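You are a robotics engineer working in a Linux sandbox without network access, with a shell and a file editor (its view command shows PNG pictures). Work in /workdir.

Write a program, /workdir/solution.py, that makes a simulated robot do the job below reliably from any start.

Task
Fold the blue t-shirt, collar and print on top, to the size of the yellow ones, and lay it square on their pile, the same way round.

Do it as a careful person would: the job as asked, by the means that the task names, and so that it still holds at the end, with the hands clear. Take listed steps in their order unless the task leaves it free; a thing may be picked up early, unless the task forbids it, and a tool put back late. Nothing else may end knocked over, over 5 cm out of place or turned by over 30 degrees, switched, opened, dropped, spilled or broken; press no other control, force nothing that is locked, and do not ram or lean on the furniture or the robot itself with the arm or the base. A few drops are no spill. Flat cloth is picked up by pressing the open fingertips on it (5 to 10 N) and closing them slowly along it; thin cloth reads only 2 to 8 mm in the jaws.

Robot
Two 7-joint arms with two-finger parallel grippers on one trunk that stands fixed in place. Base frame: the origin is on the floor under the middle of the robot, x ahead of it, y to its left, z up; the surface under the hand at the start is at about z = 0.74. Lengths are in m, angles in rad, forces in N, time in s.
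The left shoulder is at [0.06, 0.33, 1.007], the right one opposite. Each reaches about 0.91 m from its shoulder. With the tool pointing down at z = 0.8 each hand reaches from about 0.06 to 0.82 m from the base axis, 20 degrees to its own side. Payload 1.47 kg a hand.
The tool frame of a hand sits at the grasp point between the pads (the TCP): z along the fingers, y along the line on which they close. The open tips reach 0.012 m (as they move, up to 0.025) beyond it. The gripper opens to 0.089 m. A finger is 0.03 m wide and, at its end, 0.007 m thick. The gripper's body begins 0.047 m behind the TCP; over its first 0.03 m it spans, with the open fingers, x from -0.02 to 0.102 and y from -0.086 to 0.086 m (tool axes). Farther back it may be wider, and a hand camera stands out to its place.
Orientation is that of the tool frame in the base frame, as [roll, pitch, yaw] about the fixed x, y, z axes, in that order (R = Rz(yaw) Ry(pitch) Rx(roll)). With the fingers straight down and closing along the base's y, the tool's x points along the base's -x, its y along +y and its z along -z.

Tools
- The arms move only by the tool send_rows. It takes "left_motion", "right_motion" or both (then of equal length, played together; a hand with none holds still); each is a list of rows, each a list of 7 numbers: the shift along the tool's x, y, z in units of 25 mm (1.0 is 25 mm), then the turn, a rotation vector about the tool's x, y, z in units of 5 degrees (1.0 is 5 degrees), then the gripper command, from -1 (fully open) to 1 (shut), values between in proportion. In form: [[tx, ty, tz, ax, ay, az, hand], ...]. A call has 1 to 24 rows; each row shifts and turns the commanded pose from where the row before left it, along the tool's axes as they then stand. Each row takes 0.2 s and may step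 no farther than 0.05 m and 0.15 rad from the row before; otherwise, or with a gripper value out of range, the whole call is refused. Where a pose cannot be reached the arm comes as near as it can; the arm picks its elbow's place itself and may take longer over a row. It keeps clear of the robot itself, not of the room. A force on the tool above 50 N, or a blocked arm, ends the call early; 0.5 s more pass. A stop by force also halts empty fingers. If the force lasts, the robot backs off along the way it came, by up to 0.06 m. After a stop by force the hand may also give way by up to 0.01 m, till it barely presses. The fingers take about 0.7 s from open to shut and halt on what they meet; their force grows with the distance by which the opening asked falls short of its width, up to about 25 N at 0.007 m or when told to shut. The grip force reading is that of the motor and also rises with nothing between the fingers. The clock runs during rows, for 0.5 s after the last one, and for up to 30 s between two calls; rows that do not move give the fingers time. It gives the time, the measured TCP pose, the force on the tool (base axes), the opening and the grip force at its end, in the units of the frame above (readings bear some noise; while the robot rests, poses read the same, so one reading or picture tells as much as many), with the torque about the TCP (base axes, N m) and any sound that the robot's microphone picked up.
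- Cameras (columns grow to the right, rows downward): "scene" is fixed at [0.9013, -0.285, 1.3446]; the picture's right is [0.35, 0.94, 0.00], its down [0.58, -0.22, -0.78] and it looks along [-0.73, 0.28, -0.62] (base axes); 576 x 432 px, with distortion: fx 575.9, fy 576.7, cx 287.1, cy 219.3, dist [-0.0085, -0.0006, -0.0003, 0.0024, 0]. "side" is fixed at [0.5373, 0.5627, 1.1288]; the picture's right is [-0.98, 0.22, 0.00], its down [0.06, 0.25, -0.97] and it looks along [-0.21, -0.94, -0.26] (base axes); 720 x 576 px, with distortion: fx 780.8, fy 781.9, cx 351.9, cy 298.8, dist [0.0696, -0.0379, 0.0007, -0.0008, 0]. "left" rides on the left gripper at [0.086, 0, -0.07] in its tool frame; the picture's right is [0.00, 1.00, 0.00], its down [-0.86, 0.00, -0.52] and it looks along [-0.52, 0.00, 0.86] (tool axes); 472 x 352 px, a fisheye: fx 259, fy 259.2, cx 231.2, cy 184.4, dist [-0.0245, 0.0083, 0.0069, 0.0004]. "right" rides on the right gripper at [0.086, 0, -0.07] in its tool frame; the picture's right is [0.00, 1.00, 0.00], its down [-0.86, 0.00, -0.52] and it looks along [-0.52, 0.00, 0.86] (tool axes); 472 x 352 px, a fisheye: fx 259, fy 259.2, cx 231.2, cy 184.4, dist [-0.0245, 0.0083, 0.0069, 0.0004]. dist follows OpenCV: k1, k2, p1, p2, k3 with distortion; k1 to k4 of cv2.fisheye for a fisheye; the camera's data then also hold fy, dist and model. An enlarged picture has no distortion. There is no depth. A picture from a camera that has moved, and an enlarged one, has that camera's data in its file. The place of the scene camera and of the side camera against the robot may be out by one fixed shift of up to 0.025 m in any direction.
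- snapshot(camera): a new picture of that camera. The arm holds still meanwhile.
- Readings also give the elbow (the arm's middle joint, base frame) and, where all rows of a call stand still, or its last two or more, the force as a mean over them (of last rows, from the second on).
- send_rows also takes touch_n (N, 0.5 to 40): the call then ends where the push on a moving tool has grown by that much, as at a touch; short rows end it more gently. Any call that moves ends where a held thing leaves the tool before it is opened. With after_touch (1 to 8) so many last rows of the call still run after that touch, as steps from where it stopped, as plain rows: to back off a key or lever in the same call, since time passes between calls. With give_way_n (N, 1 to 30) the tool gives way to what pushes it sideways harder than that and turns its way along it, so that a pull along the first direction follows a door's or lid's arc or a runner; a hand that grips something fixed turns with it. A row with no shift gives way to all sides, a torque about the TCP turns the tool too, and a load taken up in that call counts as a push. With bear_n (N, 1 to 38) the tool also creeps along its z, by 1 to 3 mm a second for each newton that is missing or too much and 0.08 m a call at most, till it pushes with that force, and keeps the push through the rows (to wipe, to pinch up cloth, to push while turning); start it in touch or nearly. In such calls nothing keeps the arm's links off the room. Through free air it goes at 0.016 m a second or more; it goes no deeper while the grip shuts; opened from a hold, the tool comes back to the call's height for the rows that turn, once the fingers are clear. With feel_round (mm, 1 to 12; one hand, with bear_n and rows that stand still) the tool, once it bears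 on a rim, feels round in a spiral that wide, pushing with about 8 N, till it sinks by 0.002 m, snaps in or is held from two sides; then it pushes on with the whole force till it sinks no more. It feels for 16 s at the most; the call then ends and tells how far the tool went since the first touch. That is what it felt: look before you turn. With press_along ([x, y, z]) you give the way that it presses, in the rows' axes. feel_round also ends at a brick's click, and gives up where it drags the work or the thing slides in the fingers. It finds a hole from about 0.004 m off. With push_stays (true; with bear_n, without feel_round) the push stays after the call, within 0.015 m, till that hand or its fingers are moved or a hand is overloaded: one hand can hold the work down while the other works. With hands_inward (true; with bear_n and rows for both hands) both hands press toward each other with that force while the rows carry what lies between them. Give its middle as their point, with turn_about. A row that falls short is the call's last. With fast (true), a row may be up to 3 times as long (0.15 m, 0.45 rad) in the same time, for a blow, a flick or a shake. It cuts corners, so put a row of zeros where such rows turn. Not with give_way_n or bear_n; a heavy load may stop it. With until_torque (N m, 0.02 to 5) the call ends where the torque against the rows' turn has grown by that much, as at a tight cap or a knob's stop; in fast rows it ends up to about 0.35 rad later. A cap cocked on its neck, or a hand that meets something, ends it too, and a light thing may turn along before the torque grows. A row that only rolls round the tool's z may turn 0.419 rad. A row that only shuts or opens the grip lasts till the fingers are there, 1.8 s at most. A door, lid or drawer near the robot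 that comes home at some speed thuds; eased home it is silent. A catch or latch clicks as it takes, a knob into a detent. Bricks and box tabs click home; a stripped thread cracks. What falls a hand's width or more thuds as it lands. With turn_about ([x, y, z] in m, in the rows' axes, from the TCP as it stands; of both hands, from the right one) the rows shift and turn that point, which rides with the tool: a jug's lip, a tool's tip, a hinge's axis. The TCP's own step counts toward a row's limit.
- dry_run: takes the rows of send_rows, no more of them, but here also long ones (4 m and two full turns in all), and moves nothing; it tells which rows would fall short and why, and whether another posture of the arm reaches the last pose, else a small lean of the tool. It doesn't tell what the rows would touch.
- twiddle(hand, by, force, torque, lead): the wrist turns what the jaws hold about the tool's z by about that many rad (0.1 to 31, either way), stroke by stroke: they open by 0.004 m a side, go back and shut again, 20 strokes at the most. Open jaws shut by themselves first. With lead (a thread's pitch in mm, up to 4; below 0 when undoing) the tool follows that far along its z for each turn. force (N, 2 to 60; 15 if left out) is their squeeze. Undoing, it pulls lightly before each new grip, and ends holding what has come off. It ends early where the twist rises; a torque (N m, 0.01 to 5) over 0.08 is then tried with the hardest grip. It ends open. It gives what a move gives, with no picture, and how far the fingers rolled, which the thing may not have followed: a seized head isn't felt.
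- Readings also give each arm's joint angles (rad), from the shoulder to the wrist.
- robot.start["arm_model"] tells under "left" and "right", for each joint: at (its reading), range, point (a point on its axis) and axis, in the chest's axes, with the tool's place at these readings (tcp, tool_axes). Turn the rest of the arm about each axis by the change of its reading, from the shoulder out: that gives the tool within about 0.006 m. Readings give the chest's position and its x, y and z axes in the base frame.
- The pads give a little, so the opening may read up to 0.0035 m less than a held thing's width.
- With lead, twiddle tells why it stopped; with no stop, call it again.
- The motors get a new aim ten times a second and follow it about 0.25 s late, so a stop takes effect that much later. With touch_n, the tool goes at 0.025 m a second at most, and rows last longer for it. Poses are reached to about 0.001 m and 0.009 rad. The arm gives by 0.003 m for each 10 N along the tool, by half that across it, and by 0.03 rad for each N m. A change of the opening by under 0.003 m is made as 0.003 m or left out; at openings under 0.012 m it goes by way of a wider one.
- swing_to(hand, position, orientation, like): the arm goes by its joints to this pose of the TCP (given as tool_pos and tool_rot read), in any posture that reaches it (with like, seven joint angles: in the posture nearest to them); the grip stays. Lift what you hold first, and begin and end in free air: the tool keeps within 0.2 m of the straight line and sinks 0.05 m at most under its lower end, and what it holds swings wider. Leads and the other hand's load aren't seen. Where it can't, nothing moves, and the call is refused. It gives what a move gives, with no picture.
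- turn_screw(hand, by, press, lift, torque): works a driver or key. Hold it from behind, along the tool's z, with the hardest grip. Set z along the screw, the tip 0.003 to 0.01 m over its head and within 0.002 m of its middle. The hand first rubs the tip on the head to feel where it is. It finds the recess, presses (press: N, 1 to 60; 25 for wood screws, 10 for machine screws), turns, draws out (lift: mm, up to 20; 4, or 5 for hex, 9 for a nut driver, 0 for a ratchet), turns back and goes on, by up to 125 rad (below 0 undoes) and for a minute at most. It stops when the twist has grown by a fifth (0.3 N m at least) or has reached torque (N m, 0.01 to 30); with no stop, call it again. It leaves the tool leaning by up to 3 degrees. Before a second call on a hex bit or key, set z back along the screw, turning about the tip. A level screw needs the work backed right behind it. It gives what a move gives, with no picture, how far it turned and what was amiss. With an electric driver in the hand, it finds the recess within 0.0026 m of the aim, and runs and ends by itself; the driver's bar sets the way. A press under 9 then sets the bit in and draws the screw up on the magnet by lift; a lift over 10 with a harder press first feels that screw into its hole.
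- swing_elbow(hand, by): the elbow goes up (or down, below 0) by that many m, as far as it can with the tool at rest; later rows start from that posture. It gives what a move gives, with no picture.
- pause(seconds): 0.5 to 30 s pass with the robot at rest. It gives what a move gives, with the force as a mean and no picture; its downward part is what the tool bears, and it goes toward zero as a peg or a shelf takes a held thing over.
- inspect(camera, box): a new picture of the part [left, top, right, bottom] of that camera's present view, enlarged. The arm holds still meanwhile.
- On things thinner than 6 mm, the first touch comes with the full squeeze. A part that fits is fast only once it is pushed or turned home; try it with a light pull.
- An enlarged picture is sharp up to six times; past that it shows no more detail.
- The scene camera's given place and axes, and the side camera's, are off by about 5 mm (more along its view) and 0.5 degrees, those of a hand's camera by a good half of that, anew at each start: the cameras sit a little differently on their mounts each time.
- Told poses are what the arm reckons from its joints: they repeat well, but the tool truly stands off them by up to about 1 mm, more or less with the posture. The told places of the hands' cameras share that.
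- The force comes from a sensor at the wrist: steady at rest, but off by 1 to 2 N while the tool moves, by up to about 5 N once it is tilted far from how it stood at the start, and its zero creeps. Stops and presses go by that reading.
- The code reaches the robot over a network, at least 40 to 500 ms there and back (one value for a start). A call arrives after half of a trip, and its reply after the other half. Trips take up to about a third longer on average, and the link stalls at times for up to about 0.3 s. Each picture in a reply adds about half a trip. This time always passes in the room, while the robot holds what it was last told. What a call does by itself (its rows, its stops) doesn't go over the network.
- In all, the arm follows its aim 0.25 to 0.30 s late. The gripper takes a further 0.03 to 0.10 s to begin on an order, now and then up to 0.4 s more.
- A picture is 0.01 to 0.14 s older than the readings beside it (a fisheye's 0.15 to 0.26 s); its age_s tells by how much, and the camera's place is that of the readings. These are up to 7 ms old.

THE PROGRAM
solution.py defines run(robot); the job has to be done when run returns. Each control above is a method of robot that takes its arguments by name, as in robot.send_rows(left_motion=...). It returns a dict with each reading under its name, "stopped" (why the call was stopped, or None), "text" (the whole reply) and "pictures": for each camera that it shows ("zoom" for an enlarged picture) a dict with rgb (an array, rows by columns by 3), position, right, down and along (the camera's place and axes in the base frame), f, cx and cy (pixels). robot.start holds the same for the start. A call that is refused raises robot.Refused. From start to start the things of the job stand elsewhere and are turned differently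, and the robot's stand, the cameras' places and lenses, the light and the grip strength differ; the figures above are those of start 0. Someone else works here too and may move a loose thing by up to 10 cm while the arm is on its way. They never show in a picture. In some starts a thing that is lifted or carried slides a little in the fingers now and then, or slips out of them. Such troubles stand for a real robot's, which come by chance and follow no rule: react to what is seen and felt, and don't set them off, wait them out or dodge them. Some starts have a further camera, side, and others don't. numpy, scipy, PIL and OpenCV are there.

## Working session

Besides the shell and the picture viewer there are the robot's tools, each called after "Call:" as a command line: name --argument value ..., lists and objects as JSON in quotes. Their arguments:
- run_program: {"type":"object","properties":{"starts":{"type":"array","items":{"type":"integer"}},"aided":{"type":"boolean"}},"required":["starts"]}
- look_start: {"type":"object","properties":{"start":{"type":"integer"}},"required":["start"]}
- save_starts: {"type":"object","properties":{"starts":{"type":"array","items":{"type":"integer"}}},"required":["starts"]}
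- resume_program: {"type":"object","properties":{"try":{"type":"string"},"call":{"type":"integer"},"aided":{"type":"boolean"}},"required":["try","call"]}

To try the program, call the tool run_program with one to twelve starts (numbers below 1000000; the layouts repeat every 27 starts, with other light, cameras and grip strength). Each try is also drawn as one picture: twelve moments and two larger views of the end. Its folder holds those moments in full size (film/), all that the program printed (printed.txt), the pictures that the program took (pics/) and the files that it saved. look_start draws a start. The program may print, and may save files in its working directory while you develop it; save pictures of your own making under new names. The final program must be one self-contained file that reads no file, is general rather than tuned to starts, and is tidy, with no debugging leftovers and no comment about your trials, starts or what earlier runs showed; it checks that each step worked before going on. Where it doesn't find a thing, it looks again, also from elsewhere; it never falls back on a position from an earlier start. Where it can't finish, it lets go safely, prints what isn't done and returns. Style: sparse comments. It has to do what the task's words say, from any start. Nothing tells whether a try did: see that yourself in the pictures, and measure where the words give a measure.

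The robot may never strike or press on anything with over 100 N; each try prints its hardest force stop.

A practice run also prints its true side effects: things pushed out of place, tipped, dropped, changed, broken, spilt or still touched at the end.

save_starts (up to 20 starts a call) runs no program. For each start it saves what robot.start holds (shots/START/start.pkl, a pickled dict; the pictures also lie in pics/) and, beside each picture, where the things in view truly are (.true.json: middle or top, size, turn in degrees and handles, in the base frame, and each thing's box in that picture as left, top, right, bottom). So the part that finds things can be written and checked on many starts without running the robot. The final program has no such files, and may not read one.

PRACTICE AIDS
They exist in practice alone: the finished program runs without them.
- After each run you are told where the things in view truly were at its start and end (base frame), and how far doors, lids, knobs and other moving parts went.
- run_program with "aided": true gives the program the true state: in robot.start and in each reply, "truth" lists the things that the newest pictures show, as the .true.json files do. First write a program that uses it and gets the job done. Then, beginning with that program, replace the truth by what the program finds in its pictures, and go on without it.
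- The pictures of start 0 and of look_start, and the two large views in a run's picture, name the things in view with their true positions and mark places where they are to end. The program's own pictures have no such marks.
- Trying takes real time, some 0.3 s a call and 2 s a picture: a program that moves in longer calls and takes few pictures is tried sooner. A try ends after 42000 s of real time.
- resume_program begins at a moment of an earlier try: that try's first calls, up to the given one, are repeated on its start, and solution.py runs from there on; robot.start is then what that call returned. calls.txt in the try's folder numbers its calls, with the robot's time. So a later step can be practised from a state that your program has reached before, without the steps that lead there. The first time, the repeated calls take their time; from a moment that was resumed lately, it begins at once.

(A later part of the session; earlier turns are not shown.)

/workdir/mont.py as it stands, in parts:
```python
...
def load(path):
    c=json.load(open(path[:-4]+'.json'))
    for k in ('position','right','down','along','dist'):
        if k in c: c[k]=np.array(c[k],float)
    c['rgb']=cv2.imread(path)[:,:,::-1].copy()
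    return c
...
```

View /workdir/v/a.png

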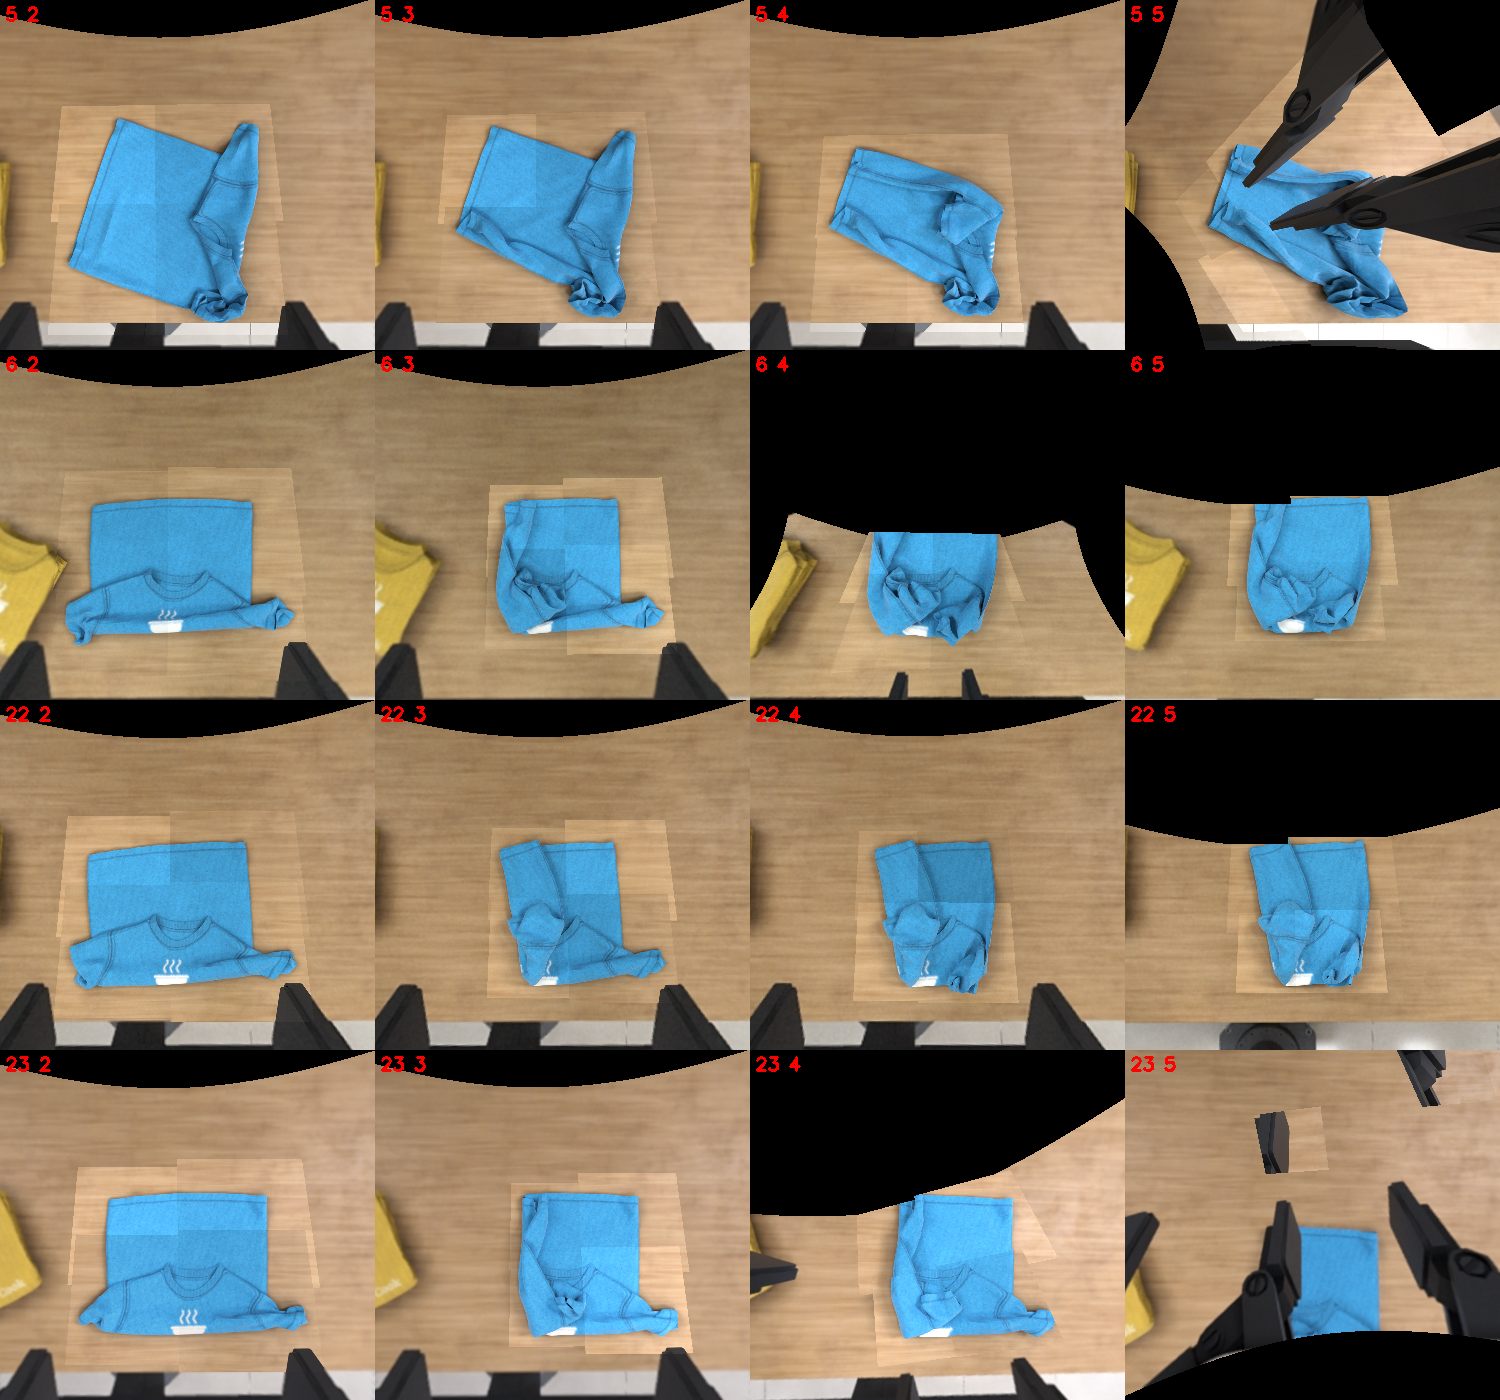

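```bash
cd /workdir && ls && cat src/base.py
```

```text
cam.py
fake.py
mont.py
pics
runs
shots
solution.py
src
start0
sv.py
v
import numpy as np
import cv2
from scipy import ndimage
from scipy.spatial.transform import Rotation

HANDS = ('left', 'right')
SIDE = {'left': 1, 'right': -1}
SHOULDER = {h: np.array([0.06, 0.33 * SIDE[h], 1.007]) for h in HANDS}
TIP = 0.025          # shut fingertips beyond the TCP
FULL = 0.089         # widest opening
WRIST_REACH = 0.625  # shoulder to wrist, with a margin
TABLE_Z = 0.74


def unit(v):
    v = np.asarray(v, float)
    return v / (np.linalg.norm(v) + 1e-12)


def heading(angle):
    return np.array([np.cos(angle), np.sin(angle)])


def angle_of(v):
    return float(np.arctan2(v[1], v[0]))


def perp(v):
    return np.array([-v[1], v[0]])


def wrap(angle, period=2 * np.pi):
    return (angle + period / 2) % period - period / 2


def at(xy, height):
    return np.array([xy[0], xy[1], TABLE_Z + height])


def dist(p, q):
    return float(np.linalg.norm(np.asarray(p) - np.asarray(q)))


# ---------------------------------------------------------------- arms

def tool_axes(yaw, lean):
    """Fingers down and turned by yaw, then tipped so that they point toward the level vector lean (rad)."""
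    tipped = Rotation.from_rotvec([lean[1], -lean[0], 0.0]) * Rotation.from_rotvec([0.0, 0.0, yaw])
    return tipped.as_matrix() @ np.diag([-1.0, 1.0, -1.0])


def azimuth(hand, p):
    return angle_of(np.asarray(p)[:2] - SHOULDER[hand][:2])


def wrist_span(hand, tip, lean):
    z = tool_axes(0.0, lean)[:, 2]
    back = tip - 0.272 * z - SHOULDER[hand]
    along = back @ z
    return float(np.hypot(along, np.linalg.norm(back - along * z) - 0.076))


def lean_to_reach(hand, tip, way=None, most=1.3):
    """The least lean along way (away from the shoulder by default) that brings tip within reach."""
    out = heading(azimuth(hand, tip))
    way = out if way is None else way * np.sign(way @ out)
    angles = np.arange(0.0, most + 1e-6, 0.025)
    spans = np.array([wrist_span(hand, tip, way * a) for a in angles])
    return way * angles[np.argmax(spans <= max(WRIST_REACH, spans.min()))]


class Pose:
    """Where the fingertips are, how the hand is turned and how wide it is open; None keeps or derives a value."""

    def __init__(self, tip=None, yaw=None, lean=None, width=None):
        self.tip, self.yaw, self.lean, self.width = tip, yaw, lean, width

    def after(self, hand, before):
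        tip = before.tip if self.tip is None else np.asarray(self.tip, float)
        lean = self.lean
        if lean is None:
            lean = before.lean if self.tip is None else lean_to_reach(hand, tip)
        return Pose(tip, before.yaw if self.yaw is None else self.yaw, np.asarray(lean, float),
                    before.width if self.width is None else self.width)

    def toward(self, other, t):
        return Pose(*(a + t * (b - a) for a, b in zip(vars(self).values(), vars(other).values())))

    def frame(self):
        axes = tool_axes(self.yaw, self.lean)
        return self.tip - TIP * axes[:, 2], axes


def row_between(a, b):
    (p, r), (q, s) = a.frame(), b.frame()
    turn = Rotation.from_matrix(r.T @ s).as_rotvec()
    return [float(v) for v in (*(r.T @ (q - p) / 0.025), *(turn / np.radians(5)), np.clip(1 - 2 * b.width / FULL, -1, 1))]


def body_of(hand, pose):
    """Balls (centres, radii) that cover the hand and its arm; the first ones are the hand's."""
    _, axes = pose.frame()
    y = pose.width / 2
    balls = np.array([[0, y, -0.012, 0.014], [0, -y, -0.012, 0.014], [0, y + 0.008, -0.04, 0.022], [0, -y - 0.008, -0.04, 0.022],
                      [0, y + 0.018, -0.075, 0.026], [0, -y - 0.018, -0.075, 0.026], [0.086, 0, -0.098, 0.028],
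                      [0.05, 0, -0.125, 0.02], [0, 0.02, -0.115, 0.042], [0, -0.02, -0.115, 0.042], [0, 0, -0.165, 0.055],
                      [0, 0, -0.22, 0.06], [0, 0, -0.272, 0.06]])
    centres = pose.tip + balls[:, :3] @ axes.T
    shoulder, z = SHOULDER[hand], axes[:, 2]
    back = shoulder - centres[-1]
    wrist = centres[-1] + 0.076 * unit(back - (back @ z) * z)
    span, way = min(dist(wrist, shoulder), 0.648), unit(wrist - shoulder)
    along = (span ** 2 + 0.298 ** 2 - 0.351 ** 2) / (2 * span)
    elbow = shoulder + along * way + np.sqrt(max(0.298 ** 2 - along ** 2, 0)) * unit([0, 0, 1] - way[2] * way)
    return np.vstack([centres, np.linspace(wrist, elbow, 5)]), np.r_[balls[:, 3], np.linspace(0.065, 0.11, 5)]


def gap_between(left, right):
    (a, ra), (b, rb) = body_of('left', left), body_of('right', right)
    return float((np.linalg.norm(a[:, None] - b, axis=-1) - ra[:, None] - rb).min())


def between(before, ways, step, turn):
    """All poses of the hands from before through their equally long ways, in steps of at most that size."""
    path = {h: [before[h]] for h in ways}
    for goals in zip(*ways.values()):
        goals = {h: g.after(h, path[h][-1]) for h, g in zip(ways, goals)}
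        count = 1
        for h, g in goals.items():
            now = path[h][-1]
            tipping, turning = dist(g.lean, now.lean), abs(g.yaw - now.yaw)
            count = max(count, (dist(g.tip, now.tip) + TIP * tipping) / step,
                        (np.hypot(turning, tipping) + 0.3 * min(turning, tipping)) / turn)
        count = int(np.ceil(count))
        for h, g in goals.items():
            now = path[h][-1]
            path[h] += [now.toward(g, k / count) for k in range(1, count + 1)]
    return path


def least_gap(path, others):
    count = len(next(iter(path.values())))
    return min(gap_between(*(path[h][k] if h in path else others[h] for h in HANDS)) for k in range(min(1, count - 1), count))


class Trouble(Exception):
    """A step did not work; the job goes on from a fresh look."""


class Arms:
    def __init__(self, robot):
        self.robot = robot
        self.last = robot.start
        self.asked = {h: self.opening(h) if self.opening(h) > 0.025 else 0.0 for h in HANDS}

    def call(self, name, **args):
        reply = getattr(self.robot, name)(**args)
        if 'left_tool_pos' in reply:
            self.last = reply
        return reply

    def opening(self, hand):
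        return self.last[hand + '_width']

    def force(self, hand):
        return np.array(self.last[hand + '_contact_force'])

    def pose(self, hand):
        axes = Rotation.from_euler('xyz', self.last[hand + '_tool_rot']).as_matrix()
        z = axes[:, 2]
        tip = np.array(self.last[hand + '_tool_pos']) + TIP * z
        lean = unit(z[:2]) * np.arccos(np.clip(-z[2], -1, 1))
        rest = Rotation.from_rotvec([-lean[1], lean[0], 0.0]).as_matrix() @ axes
        near = azimuth(hand, tip) + SIDE[hand] * (np.pi - 0.3 + self.last[hand + '_joint angles'][6])
        return Pose(tip, near + wrap(angle_of(-rest[:, 0]) - near), lean, self.asked[hand])

    def poses(self):
        return {h: self.pose(h) for h in HANDS}

    def send(self, rows, **options):
        for i in range(0, len(next(iter(rows.values()))), 24):
            part = {h: r[i:i + 24] for h, r in rows.items()}
            reply = self.call('send_rows', **{h + '_motion': r for h, r in part.items()}, **options)
            for h, r in part.items():
                self.asked[h] = (1 - r[-1][6]) * FULL / 2
            if reply.get('stopped'):
                break
        return reply

    def move(self, ways, step=0.048, turn=0.14, **options):
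        """ways: for each hand an equally long list of poses."""
        now = self.poses()
        path = between(now, ways, step, turn)
        if least_gap(path, now) < min(0.0, gap_between(*now.values()) - 0.003):
            raise Trouble('the arms would meet')
        return self.send({h: [row_between(a, b) for a, b in zip(p, p[1:])] for h, p in path.items()}, **options)

    def jaws(self, hands, widths, **options):
        return self.send({h: [[0.0] * 6 + [float(1 - 2 * w / FULL)] for w in widths] for h in hands}, **options)
```

```bash
cd /workdir && cat src/see.py && cat src/dev.py && cat src/e3.py && cat fake.py && cat sv.py && cat mont.py
```

```text
# ---------------------------------------------------------------- pictures

def project(cam, points):
    d = np.asarray(points, float) - cam['position']
    x, y, z = (d @ np.asarray(cam[k]) for k in ('right', 'down', 'along'))
    if cam.get('model') == 'fisheye':
        r = np.hypot(x, y) + 1e-12
        t = np.arctan2(r, z)
        scale = t * np.polyval([*cam['dist'][3::-1], 1.0], t * t) / r
    else:
        scale = 1 / np.maximum(z, 1e-6)
    return np.stack([cam['cx'] + cam['f'] * x * scale, cam['cy'] + cam.get('fy', cam['f']) * y * scale], -1)


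class Grid:
    """A level raster over the table; rows run along x and columns along y."""

    def __init__(self, low, high, cell):
        self.low, self.cell = np.array(low, float), cell
        self.shape = tuple(int(n) for n in np.ceil((np.array(high) - self.low) / cell))

    def xy(self, index):
        return self.low + np.asarray(index) * self.cell

    def index(self, xy):
        return (np.asarray(xy) - self.low) / self.cell

    def points(self, mask):
        return self.xy(np.argwhere(mask))

    def sample(self, image, xy, order=1):
        index = np.moveaxis(self.index(xy), -1, 0)
        return ndimage.map_coordinates(image.astype(np.float32), index, order=order, mode='constant')

    def fill(self, polygon):
        mask = np.zeros(self.shape, np.uint8)
        cv2.fillPoly(mask, [np.round(self.index(polygon)[:, ::-1] * 16).astype(np.int32)], 1, shift=4)
        return mask > 0

    def view(self, cam, height, image=None):
        """The picture as seen on the level plane at that height, and where it covers the raster."""
        cells = self.xy(np.moveaxis(np.indices(self.shape), 0, -1))
        uv = project(cam, np.dstack([cells, np.full(self.shape, TABLE_Z + height)])).astype(np.float32)
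        image = cam['rgb'] if image is None else image
        inside = (uv >= 1).all(-1) & (uv[..., 0] < image.shape[1] - 2) & (uv[..., 1] < image.shape[0] - 2)
        return cv2.remap(image, uv[..., 0], uv[..., 1], cv2.INTER_LINEAR), inside


def hand_cover(cam, tool, width):
    """Pixels of a hand camera's picture that its own fingers and palm may hide."""
    position, axes = tool
    y = width / 2
    cover = np.zeros(cam['rgb'].shape[:2], np.uint8)
    boxes = [((-0.03, 0.03), (-0.09, 0.09), (-0.069, -0.055))]
    for s in (-1, 1):
        boxes.append(((-0.02, 0.02), (s * (y - 0.004), s * (y + 0.018)), (-0.04, 0.030 - 0.15 * width)))
        boxes.append(((-0.02, 0.02), (s * (y - 0.004), s * (y + 0.045)), (-0.06, -0.012)))
    for box in boxes:
        corners = np.stack(np.meshgrid(*box), -1).reshape(-1, 3) @ axes.T + position
        uv = np.clip(project(cam, corners), -5000, 5000).astype(np.int32)
        cv2.fillConvexPoly(cover, cv2.convexHull(uv), 1)
    return cover > 0


def shares(rgb):
    rgb = rgb.astype(np.float32)
    return np.moveaxis(rgb / (rgb.sum(-1, keepdims=True) + 12), -1, 0)


def is_blue(rgb):
    r, g, b = shares(rgb)
    return (b - r > 0.12) & (g > r)


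def is_warm(rgb):
    r, g, b = shares(rgb)
    return (r - b > 0.075) & (g > b)


def biggest(mask):
    labels, count = ndimage.label(mask)
    return labels == 1 + np.argmax(np.bincount(labels.ravel())[1:]) if count else mask


def near_edge(cam, cover):
    """The table's near edge as x = offset + slope * y, or None where the picture doesn't show it."""
    grid = Grid((0.1, -0.8), (0.75, 0.8), 0.004)
    rgb, inside = grid.view(cam, 0.0)
    clear = inside & (grid.view(cam, 0.0, cover.astype(np.uint8))[0] == 0)
    rgb = cv2.blur(rgb, (3, 3))
    r, g, b = shares(rgb)
    warm = is_warm(rgb) & clear
    if not warm.any():
        return None
    wood = biggest(ndimage.binary_opening(warm & (r - b > 0.6 * np.median((r - b)[warm])), iterations=2))
    bare = clear & ~wood & ~ndimage.binary_dilation(is_blue(rgb), iterations=3)
    first = wood.argmax(0)
    found = [grid.xy((i - 0.5, j)) for j, i in enumerate(first) if i > 6 and bare[i - 6:i, j].all()]
    if len(found) < 30:
        return None
    x, y = np.transpose(found)
    keep = np.abs(x - np.percentile(x, 35)) < 0.02
    for limit in (0.012, 0.006):
        if keep.sum() < 20:
            return None
        slope, offset = np.polyfit(y[keep], x[keep], 1)
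        keep = np.abs(offset + slope * y - x) < limit
    return offset, slope


def is_yellow(rgb, valid):
    r, g, b = shares(cv2.blur(rgb, (3, 3)))
    depth = (g - b) / (g + 1e-3)
    warm = is_warm(rgb) & valid
    return warm & (depth > np.percentile(depth[warm], 30) + 0.15) if warm.any() else warm


import time, pickle, traceback
_T = [time.time()]
_LOG = open('log.txt', 'w')
def say(*a):
    print(*a, file=_LOG, flush=True)
def shirt(r):
    t = [t for t in r.get('truth') or [] if 'blue' in t['name']]
    return t[0] if t else None
class Logged:
    def __init__(self, robot):
        self.r, self.start, self.n = robot, robot.start, 0
        self.Refused = robot.Refused
    def __getattr__(self, name):
        def f(**kw):
            r = getattr(self.r, name)(**kw)
            self.n += 1
            _T.append(time.time())
            g = lambda k: ' '.join('%.3f' % v for v in np.atleast_1d(r[k]))
            if 'left_tool_pos' in r:
                extra = [l for l in r['text'].split('\n') if not l.startswith(('clock', 'left_', 'right_', 'chest', 'left joints', 'right joints'))]
                n = max([len(v) for k, v in kw.items() if k.endswith('_motion')] + [0])
                say('%3d %s[%d] t=%.1f real=%.0f L %s w%.4f F%s | R %s w%.4f F%s %s' % (self.n, name[:5], n, r['clock'], _T[-1] - _T[-2], g('left_tool_pos'), r['left_width'], r['left_contact_force'], g('right_tool_pos'), r['right_width'], r['right_contact_force'], extra or ''))
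            elif name == 'dry_run':
                say('%3d dry' % self.n, r['text'][:400])
            return r
        return f

LAY = {1:(0.587,-0.058),2:(0.501,0.045),5:(0.529,-0.01),6:(0.46,-0.067),8:(0.483,-0.006),9:(0.617,-0.005),14:(0.494,-0.03),22:(0.437,0.064),23:(0.533,0.027),24:(0.631,-0.028),25:(0.604,-0.038),21:(0.528,0.14)}
D = np.radians

def survey(a, xy, tag):
    """right camera above xy"""
    up = {h: [Pose(a.pose(h).tip + [0, 0, max(0, 0.93 - a.pose(h).tip[2])])] for h in HANDS}
    up['left'].append(Pose([0.33, 0.42, 1.15], D(180), None, FULL))
    out = heading(azimuth('right', xy))
    up['right'].append(Pose([*(np.array(xy) - 0.05 * np.array([1, 0])), 1.16], D(-180), (0.3, 0), FULL))
    a.move(up)
    r = a.call('snapshot', camera='right')
    cam = r['pictures']['right']
    m = biggest(is_blue(cam['rgb']))
    v, u = np.nonzero(m)
    cams = [cam]
    u0, u1, v0, v1 = max(u.min() - 8, 0), min(u.max() + 8, 471), max(v.min() - 8, 0), min(v.max() + 8, 351)
    um, vm = (u0 + u1) // 2, (v0 + v1) // 2
    for box in ([u0, v0, um + 8, vm + 8], [um - 8, v0, u1, vm + 8], [u0, vm - 8, um + 8, v1], [um - 8, vm - 8, u1, v1]):
        cams.append(a.call('inspect', camera='right', box=[int(k) for k in box])['pictures']['zoom'])
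    t = shirt(r)
    say('SURVEY', tag, t)
    pickle.dump(dict(cams=cams, truth=r.get('truth'), tool=a.pose('right').frame()), open('sv_%s.pkl' % tag, 'wb'))
    return t

def pick_yaw(h, xy, closing, prefer):
    """yaw with that closing direction whose camera side is nearest to prefer"""
    ys = [closing - np.pi / 2 + k * np.pi for k in range(-4, 5)]
    ys = [y for y in ys if D(15) < SIDE[h] * (y - azimuth(h, xy)) < D(315)]
    return min(ys, key=lambda y: abs(wrap(y + np.pi - prefer)))

def pinch(a, G, width=0.04, press=7, height=0.004):
    """G: hand -> (xy, yaw)"""
    lean = {h: lean_to_reach(h, at(G[h][0], 0.0), heading(G[h][1]), 0.7) for h in G}
    a.move({h: [Pose(at(G[h][0], 0.2), G[h][1], lean[h] , width), Pose(at(G[h][0], height + 0.004 + 0.015 * np.sin(np.linalg.norm(lean[h]))), None, lean[h])] for h in G})
    a.jaws(list(G), [width, width, width, width * 0.66, width * 0.33, 0], bear_n=press)

def stretch(a, most=0.62):
    p = {h: a.pose(h).tip for h in HANDS}
    mid, u = (p['left'] + p['right']) / 2, unit(p['left'] - p['right'])
    n = min(most, dist(p['left'], p['right']) + 0.2)
    a.move({h: [Pose(mid + SIDE[h] * u * n / 2)] for h in HANDS}, step=0.005, touch_n=3.5)
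    return dist(a.pose('left').tip, a.pose('right').tip) - 0.006

def release(a, hands, width=0.04):
    a.move({h: [Pose(a.pose(h).tip + [0, 0, 0.002], None, a.pose(h).lean, width * 0.6), Pose(a.pose(h).tip + [0, 0, 0.004], None, a.pose(h).lean, width), Pose(a.pose(h).tip + [0, 0, 0.012], None, a.pose(h).lean, width), Pose(a.pose(h).tip + [0, 0, 0.15], None, a.pose(h).lean)] for h in hands})

def arc(p, q, rise, end=0.02, n=6):
    return [at(p + (q - p) * (1 - np.cos(t)) / 2, 0.004 + rise * np.sin(t) + end * t / np.pi) for t in np.arange(1, n + 1) / n * np.pi]

def run(robot):
    try:
        body(Logged(robot))
    except Exception:
        say(traceback.format_exc()); print(traceback.format_exc()[-300:])

def body(robot):
    a = Arms(robot)
    tr = shirt(robot.start)
    c = np.array(tr['centre'])[:2]
    k = int(np.argmin([dist(c, v) for v in LAY.values()]))
    say('variant', k)
    survey(a, c, '0heap')
    oc = np.array(tr['own_corners'])[2:, :2]
    oc = oc[np.argsort(-oc[:, 1])]
    th = angle_of(oc[0] - oc[1]) - np.pi / 2
    G = {}
    for h, p in zip(HANDS, oc):
        d = unit(c - p)
        if k % 2 == 0:
            G[h] = (p + 0.010 * d, pick_yaw(h, p, angle_of(d) + np.pi / 2, angle_of(-d)))
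        else:
            G[h] = (p + 0.006 * d, pick_yaw(h, p, angle_of(d), 0.0))
    say(G)
    pinch(a, G, 0.04 if k % 2 == 0 else 0.03)
    yc = -0.13
    yaw = {h: G[h][1] - th for h in HANDS}
    a.move({h: [Pose(at(G[h][0], 0.08)), Pose([0.55, yc + SIDE[h] * 0.15, 1.0], yaw[h]), Pose([0.62, yc + SIDE[h] * 0.18, 1.2])] for h in HANDS})
    w = stretch(a)
    say('span', w)
    for cam in ('left', 'side'): a.call('snapshot', camera=cam)
    x1 = 0.36
    a.move({h: [Pose([x, yc + SIDE[h] * w / 2, z]) for x, z in ((x1 + 0.44, 1.17), (x1 + 0.05, 0.78), (x1, 0.752))] for h in HANDS}, step=0.04)
    release(a, HANDS)
    t = survey(a, (0.55, yc), '1lay')
    oc = np.array(t['own_corners'])[:, :2]
    hem = oc[:2][np.argmax(oc[:2, 1])]; hem2 = oc[:2][np.argmin(oc[:2, 1])]
    cuff = oc[2:][np.argmax(oc[2:, 1])]
    u = unit(np.array(t['neck'][:2]) - (hem + hem2) / 2)
    v = unit(hem - hem2)
    P = {'left': hem + 0.02 * u - 0.02 * v, 'right': cuff - 0.025 * u - 0.015 * v}
    G = {'left': (P['left'], pick_yaw('left', P['left'], angle_of(v), 0.0)), 'right': (P['right'], pick_yaw('right', P['right'], angle_of(v), np.pi))}
    # closing along v, which ends along x
    turn = wrap(np.pi - angle_of(v))
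    G = {'left': (P['left'], D(90) - turn), 'right': (P['right'], D(-90) - turn)}
    G['right'] = (P['right'], D(-90) - turn)
    say(G, turn)
    pinch(a, G)
    yc = -0.08
    d = dist(P['left'], P['right'])
    dz = {'left': -0.045, 'right': 0.045}
    yaw = {'left': D(90), 'right': D(-90)}
    m = (P['left'] + P['right']) / 2
    e = (P['left'] - P['right']) / 2 * 0.9
    R = lambda t, e: heading(angle_of(e) + t) * np.linalg.norm(e)
    tt = wrap(np.pi / 2 - angle_of(e))
    a.move({h: [Pose(at(m + SIDE[h] * e, 0.2)), Pose(at(m * 0.5 + np.array([0.3, yc / 2]) + SIDE[h] * R(tt / 2, e), 0.4 + dz[h] / 2), (G[h][1] + yaw[h]) / 2), Pose(at(np.array([0.66, yc]) + SIDE[h] * R(tt, e), 0.48 + dz[h]), yaw[h])] for h in HANDS})
    w = stretch(a)
    say('span', w)
    for cam in ('left', 'side'): a.call('snapshot', camera=cam)
    w = np.sqrt(w * w - 0.09 ** 2)
    x1 = 0.35
    a.move({h: [Pose([x1 + 0.47, yc + SIDE[h] * w / 2, 1.195 + dz[h]]), Pose([x1 + 0.12, yc + SIDE[h] * w / 2, 0.83 + dz[h]]), Pose([x1 - dz[h], yc + SIDE[h] * w / 2, 0.752])] for h in HANDS}, step=0.04)
    release(a, HANDS)
    t = survey(a, (0.55, yc), '2side')
    for name, s in (('3near', -1), ('4far', 1)):
        oc = np.array(t['own_corners'])[:, :2]
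        if s < 0:
            o = oc[:2].mean(0)
            u = unit(np.array(t['neck'][:2]) - o)
            v = perp(u) * np.sign(perp(u)[0])
        hem = oc[:2][np.argmax(s * oc[:2] @ v)]
        cuff = oc[2:][np.argmax(s * oc[2:] @ v)]
        P = {'left': hem + 0.02 * u - 0.012 * s * v, 'right': cuff - 0.035 * u - 0.015 * s * v}
        line = 0.089
        Q = {h: p - 2 * ((p - o) @ v - s * line) * v for h, p in P.items()}
        G = {h: (P[h], pick_yaw(h, P[h], angle_of(v), SIDE[h] * np.pi / 2 * (1 if s < 0 else -1))) for h in HANDS}
        say(G, Q)
        for hs in ([HANDS] if k % 4 < 2 else [('right',), ('left',)]):
            pinch(a, {h: G[h] for h in hs}, 0.035)
            a.move({h: [Pose(p) for p in arc(P[h], Q[h], 0.33 * dist(P[h], Q[h]), 0.012)] for h in hs}, step=0.03)
            release(a, hs, 0.035)
        t = survey(a, (0.55, yc), name)
    oc = np.array(t['own_corners'])[:, :2]
    o = oc[:2].mean(0)
    L = dist(t['neck'][:2], o)
    u = unit(np.array(t['neck'][:2]) - o)
    v = perp(u) * np.sign(perp(u)[0])
    if k % 3 == 0:
        P = {'left': o + 0.012 * u}
        G = {'left': (P['left'], pick_yaw('left', P['left'], angle_of(u), 0))}
    else:
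        P = {'left': o + 0.012 * u + 0.065 * v, 'right': o + 0.012 * u - 0.065 * v}
        G = {'left': (P['left'], pick_yaw('left', P['left'], angle_of(u), 0)), 'right': (P['right'], pick_yaw('right', P['right'], angle_of(u), np.pi))}
    pinch(a, G, 0.035, height=0.008)
    run_ = L - 0.06
    a.move({h: [Pose(p) for p in arc(P[h], P[h] + u * run_, 0.36 * run_, 0.025, 8)] for h in P}, step=0.035)
    release(a, list(P), 0.035)
    survey(a, o + u * 0.3, '5half')
import pickle,json,sys,numpy as np,os
from scipy.spatial.transform import Rotation as Ro
class Fake:
    class Refused(Exception): pass
    def __init__(s,n):
        s.start=pickle.load(open(f'/workdir/shots/{n}/start.pkl','rb'))
        s.start['truth']=json.load(open(f'/workdir/shots/{n}/pics/000_left.true.json'))['things']
        s.st=dict(s.start)
    def send_rows(s,**k):
        st=s.st=dict(s.st)
        for h in('left','right'):
            rows=k.get(h+'_motion')
            if not rows: continue
            assert len(rows)<=24
            p=np.array(st[h+'_tool_pos']);R=Ro.from_euler('xyz',st[h+'_tool_rot']).as_matrix();q=list(st[h+'_joint angles'])
            for r in rows:
                r=np.array(r);m=3 if k.get('fast') else 1
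                assert np.linalg.norm(r[:3])*.025<=0.05*m and np.linalg.norm(r[3:6])*np.radians(5)<=0.15*m and abs(r[6])<=1,(r,)
                p=p+R@r[:3]*.025;R=R@Ro.from_rotvec(r[3:6]*np.radians(5)).as_matrix();q[6]+=r[5]*np.radians(5)*(-1 if h=='left' else 1)
            st[h+'_tool_pos']=list(p);st[h+'_tool_rot']=list(Ro.from_matrix(R).as_euler('xyz'));st[h+'_joint angles']=q
            st[h+'_width']=max(0.004,(1-r[6])*0.089/2)
        st['clock']+=0.5+0.2*len(k.get('left_motion') or k.get('right_motion'))
        return st
    def pause(s,**k): return s.st
    def dry_run(s,**k): return dict(text='')
    def snapshot(s,camera): return dict(pictures=s.start['pictures'],truth=s.start['truth'])
    def inspect(s,camera,box): return dict(pictures={'zoom':s.start['pictures'][camera]},truth=s.start['truth'])
if __name__=='__main__':
    os.makedirs('/tmp/f',exist_ok=True);os.chdir('/tmp/f')
    g={};exec(open('/workdir/solution.py').read(),g);g['run'](Fake(int(sys.argv[1])))
import sys,pickle,glob,os
from mont import tile,label
exec(open('/workdir/src/base.py').read()+open('/workdir/src/see.py').read())
def mosaic(d,low=(0.2,-0.5),high=(0.9,0.25),cell=0.002):
    g=Grid(low,high,cell)
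    im,ins=g.view(d['cams'][0],0.004)
    im=im*ins[...,None]
    for c in d['cams'][1:]:
        z,i=g.view(c,0.004); im[i]=z[i]
    return g,np.ascontiguousarray(im[::-1,::-1,::-1])
if __name__=='__main__':
    run=sys.argv[1];starts=sys.argv[2].split(',');cell=float(sys.argv[3]);tags=sys.argv[4:]
    ims=[]
    for s in starts:
        for t in tags:
            f=glob.glob(f'runs/{run}_start{s}/sv_{t}*.pkl')
            if not f: ims.append(np.zeros((10,10,3),np.uint8));continue
            ims.append(label(mosaic(pickle.load(open(f[0],'rb')),cell=cell)[1],f'{s} {t}'))
    cv2.imwrite('v/a.png',tile(ims,max(len(tags),6//len(tags)*len(tags))))
import pickle,sys,json,numpy as np,cv2
def tile(ims,cols):
    h=max(i.shape[0] for i in ims);w=max(i.shape[1] for i in ims)
    rows=(len(ims)+cols-1)//cols
    o=np.zeros((rows*h,cols*w,3),np.uint8)
    for k,i in enumerate(ims):
        r,c=divmod(k,cols);o[r*h:r*h+i.shape[0],c*w:c*w+i.shape[1]]=i
    return o
import glob,os
from cam import *
def load(path):
    c=json.load(open(path[:-4]+'.json'))
    for k in ('position','right','down','along','dist'):
        if k in c: c[k]=np.array(c[k],float)
    c['rgb']=cv2.imread(path)[:,:,::-1].copy()
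    return c
def pics(run,cam='*'):
    return sorted(glob.glob(f'runs/{run}/pics/*_{cam}.png'))
def label(im,t):
    im=np.ascontiguousarray(im); cv2.putText(im,str(t),(5,20),0,0.6,(0,0,255),2); return im
```

```bash
cd /workdir && ls runs && python3 sv.py 005 1,2,5,6,8,9 0.002 0heap 1lay && python3 -c "
import pickle,glob
for s in (1,2,5):
    d=pickle.load(open(f'runs/005_start{s}/sv_1lay.pkl','rb'));print(d['truth'])
"
```

```text
003_start0
004_start2
004_start5
004_start8
005_start1
005_start14
005_start2
005_start21
005_start22
005_start23
005_start24
005_start25
005_start5
005_start6
005_start8
005_start9
[{'name': 'blue t-shirt', 'centre': [0.427, -0.112, 0.748], 'corners': [[0.372, 0.1, 0.742], [0.343, -0.345, 0.745], [0.597, -0.276, 0.748], [0.608, 0.035, 0.742]], 'top_z': 0.777, 'own_corners': [[0.608, 0.035, 0.742], [0.597, -0.276, 0.748], [0.343, -0.334, 0.755], [0.392, 0.08, 0.75]], 'lies_open': 0.63, 'neck': [0.454, -0.121, 0.746]}]
[{'name': 'blue t-shirt', 'centre': [0.422, -0.079, 0.748], 'corners': [[0.325, 0.106, 0.748], [0.367, -0.295, 0.747], [0.591, -0.24, 0.748], [0.587, 0.077, 0.744]], 'top_z': 0.779, 'own_corners': [[0.587, 0.077, 0.744], [0.591, -0.24, 0.748], [0.381, -0.291, 0.747], [0.393, 0.09, 0.741]], 'lies_open': 0.59, 'neck': [0.438, -0.094, 0.746]}]
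[{'name': 'blue t-shirt', 'centre': [0.428, -0.086, 0.747], 'corners': [[0.314, -0.296, 0.746], [0.58, -0.271, 0.75], [0.628, 0.041, 0.742], [0.38, 0.118, 0.748]], 'top_z': 0.775, 'own_corners': [[0.628, 0.041, 0.742], [0.58, -0.271, 0.75], [0.319, -0.29, 0.747], [0.382, 0.098, 0.753]], 'lies_open': 0.64, 'neck': [0.452, -0.094, 0.746]}, {'name': 'folded yellow t-shirt', 'centre': [0.476, 0.31, 0.771], 'size': [0.189, 0.229, 0.021], 'yaw': -88.0, 'tilt': 0, 'foot_top_z': [0.761, 0.782]}]
```

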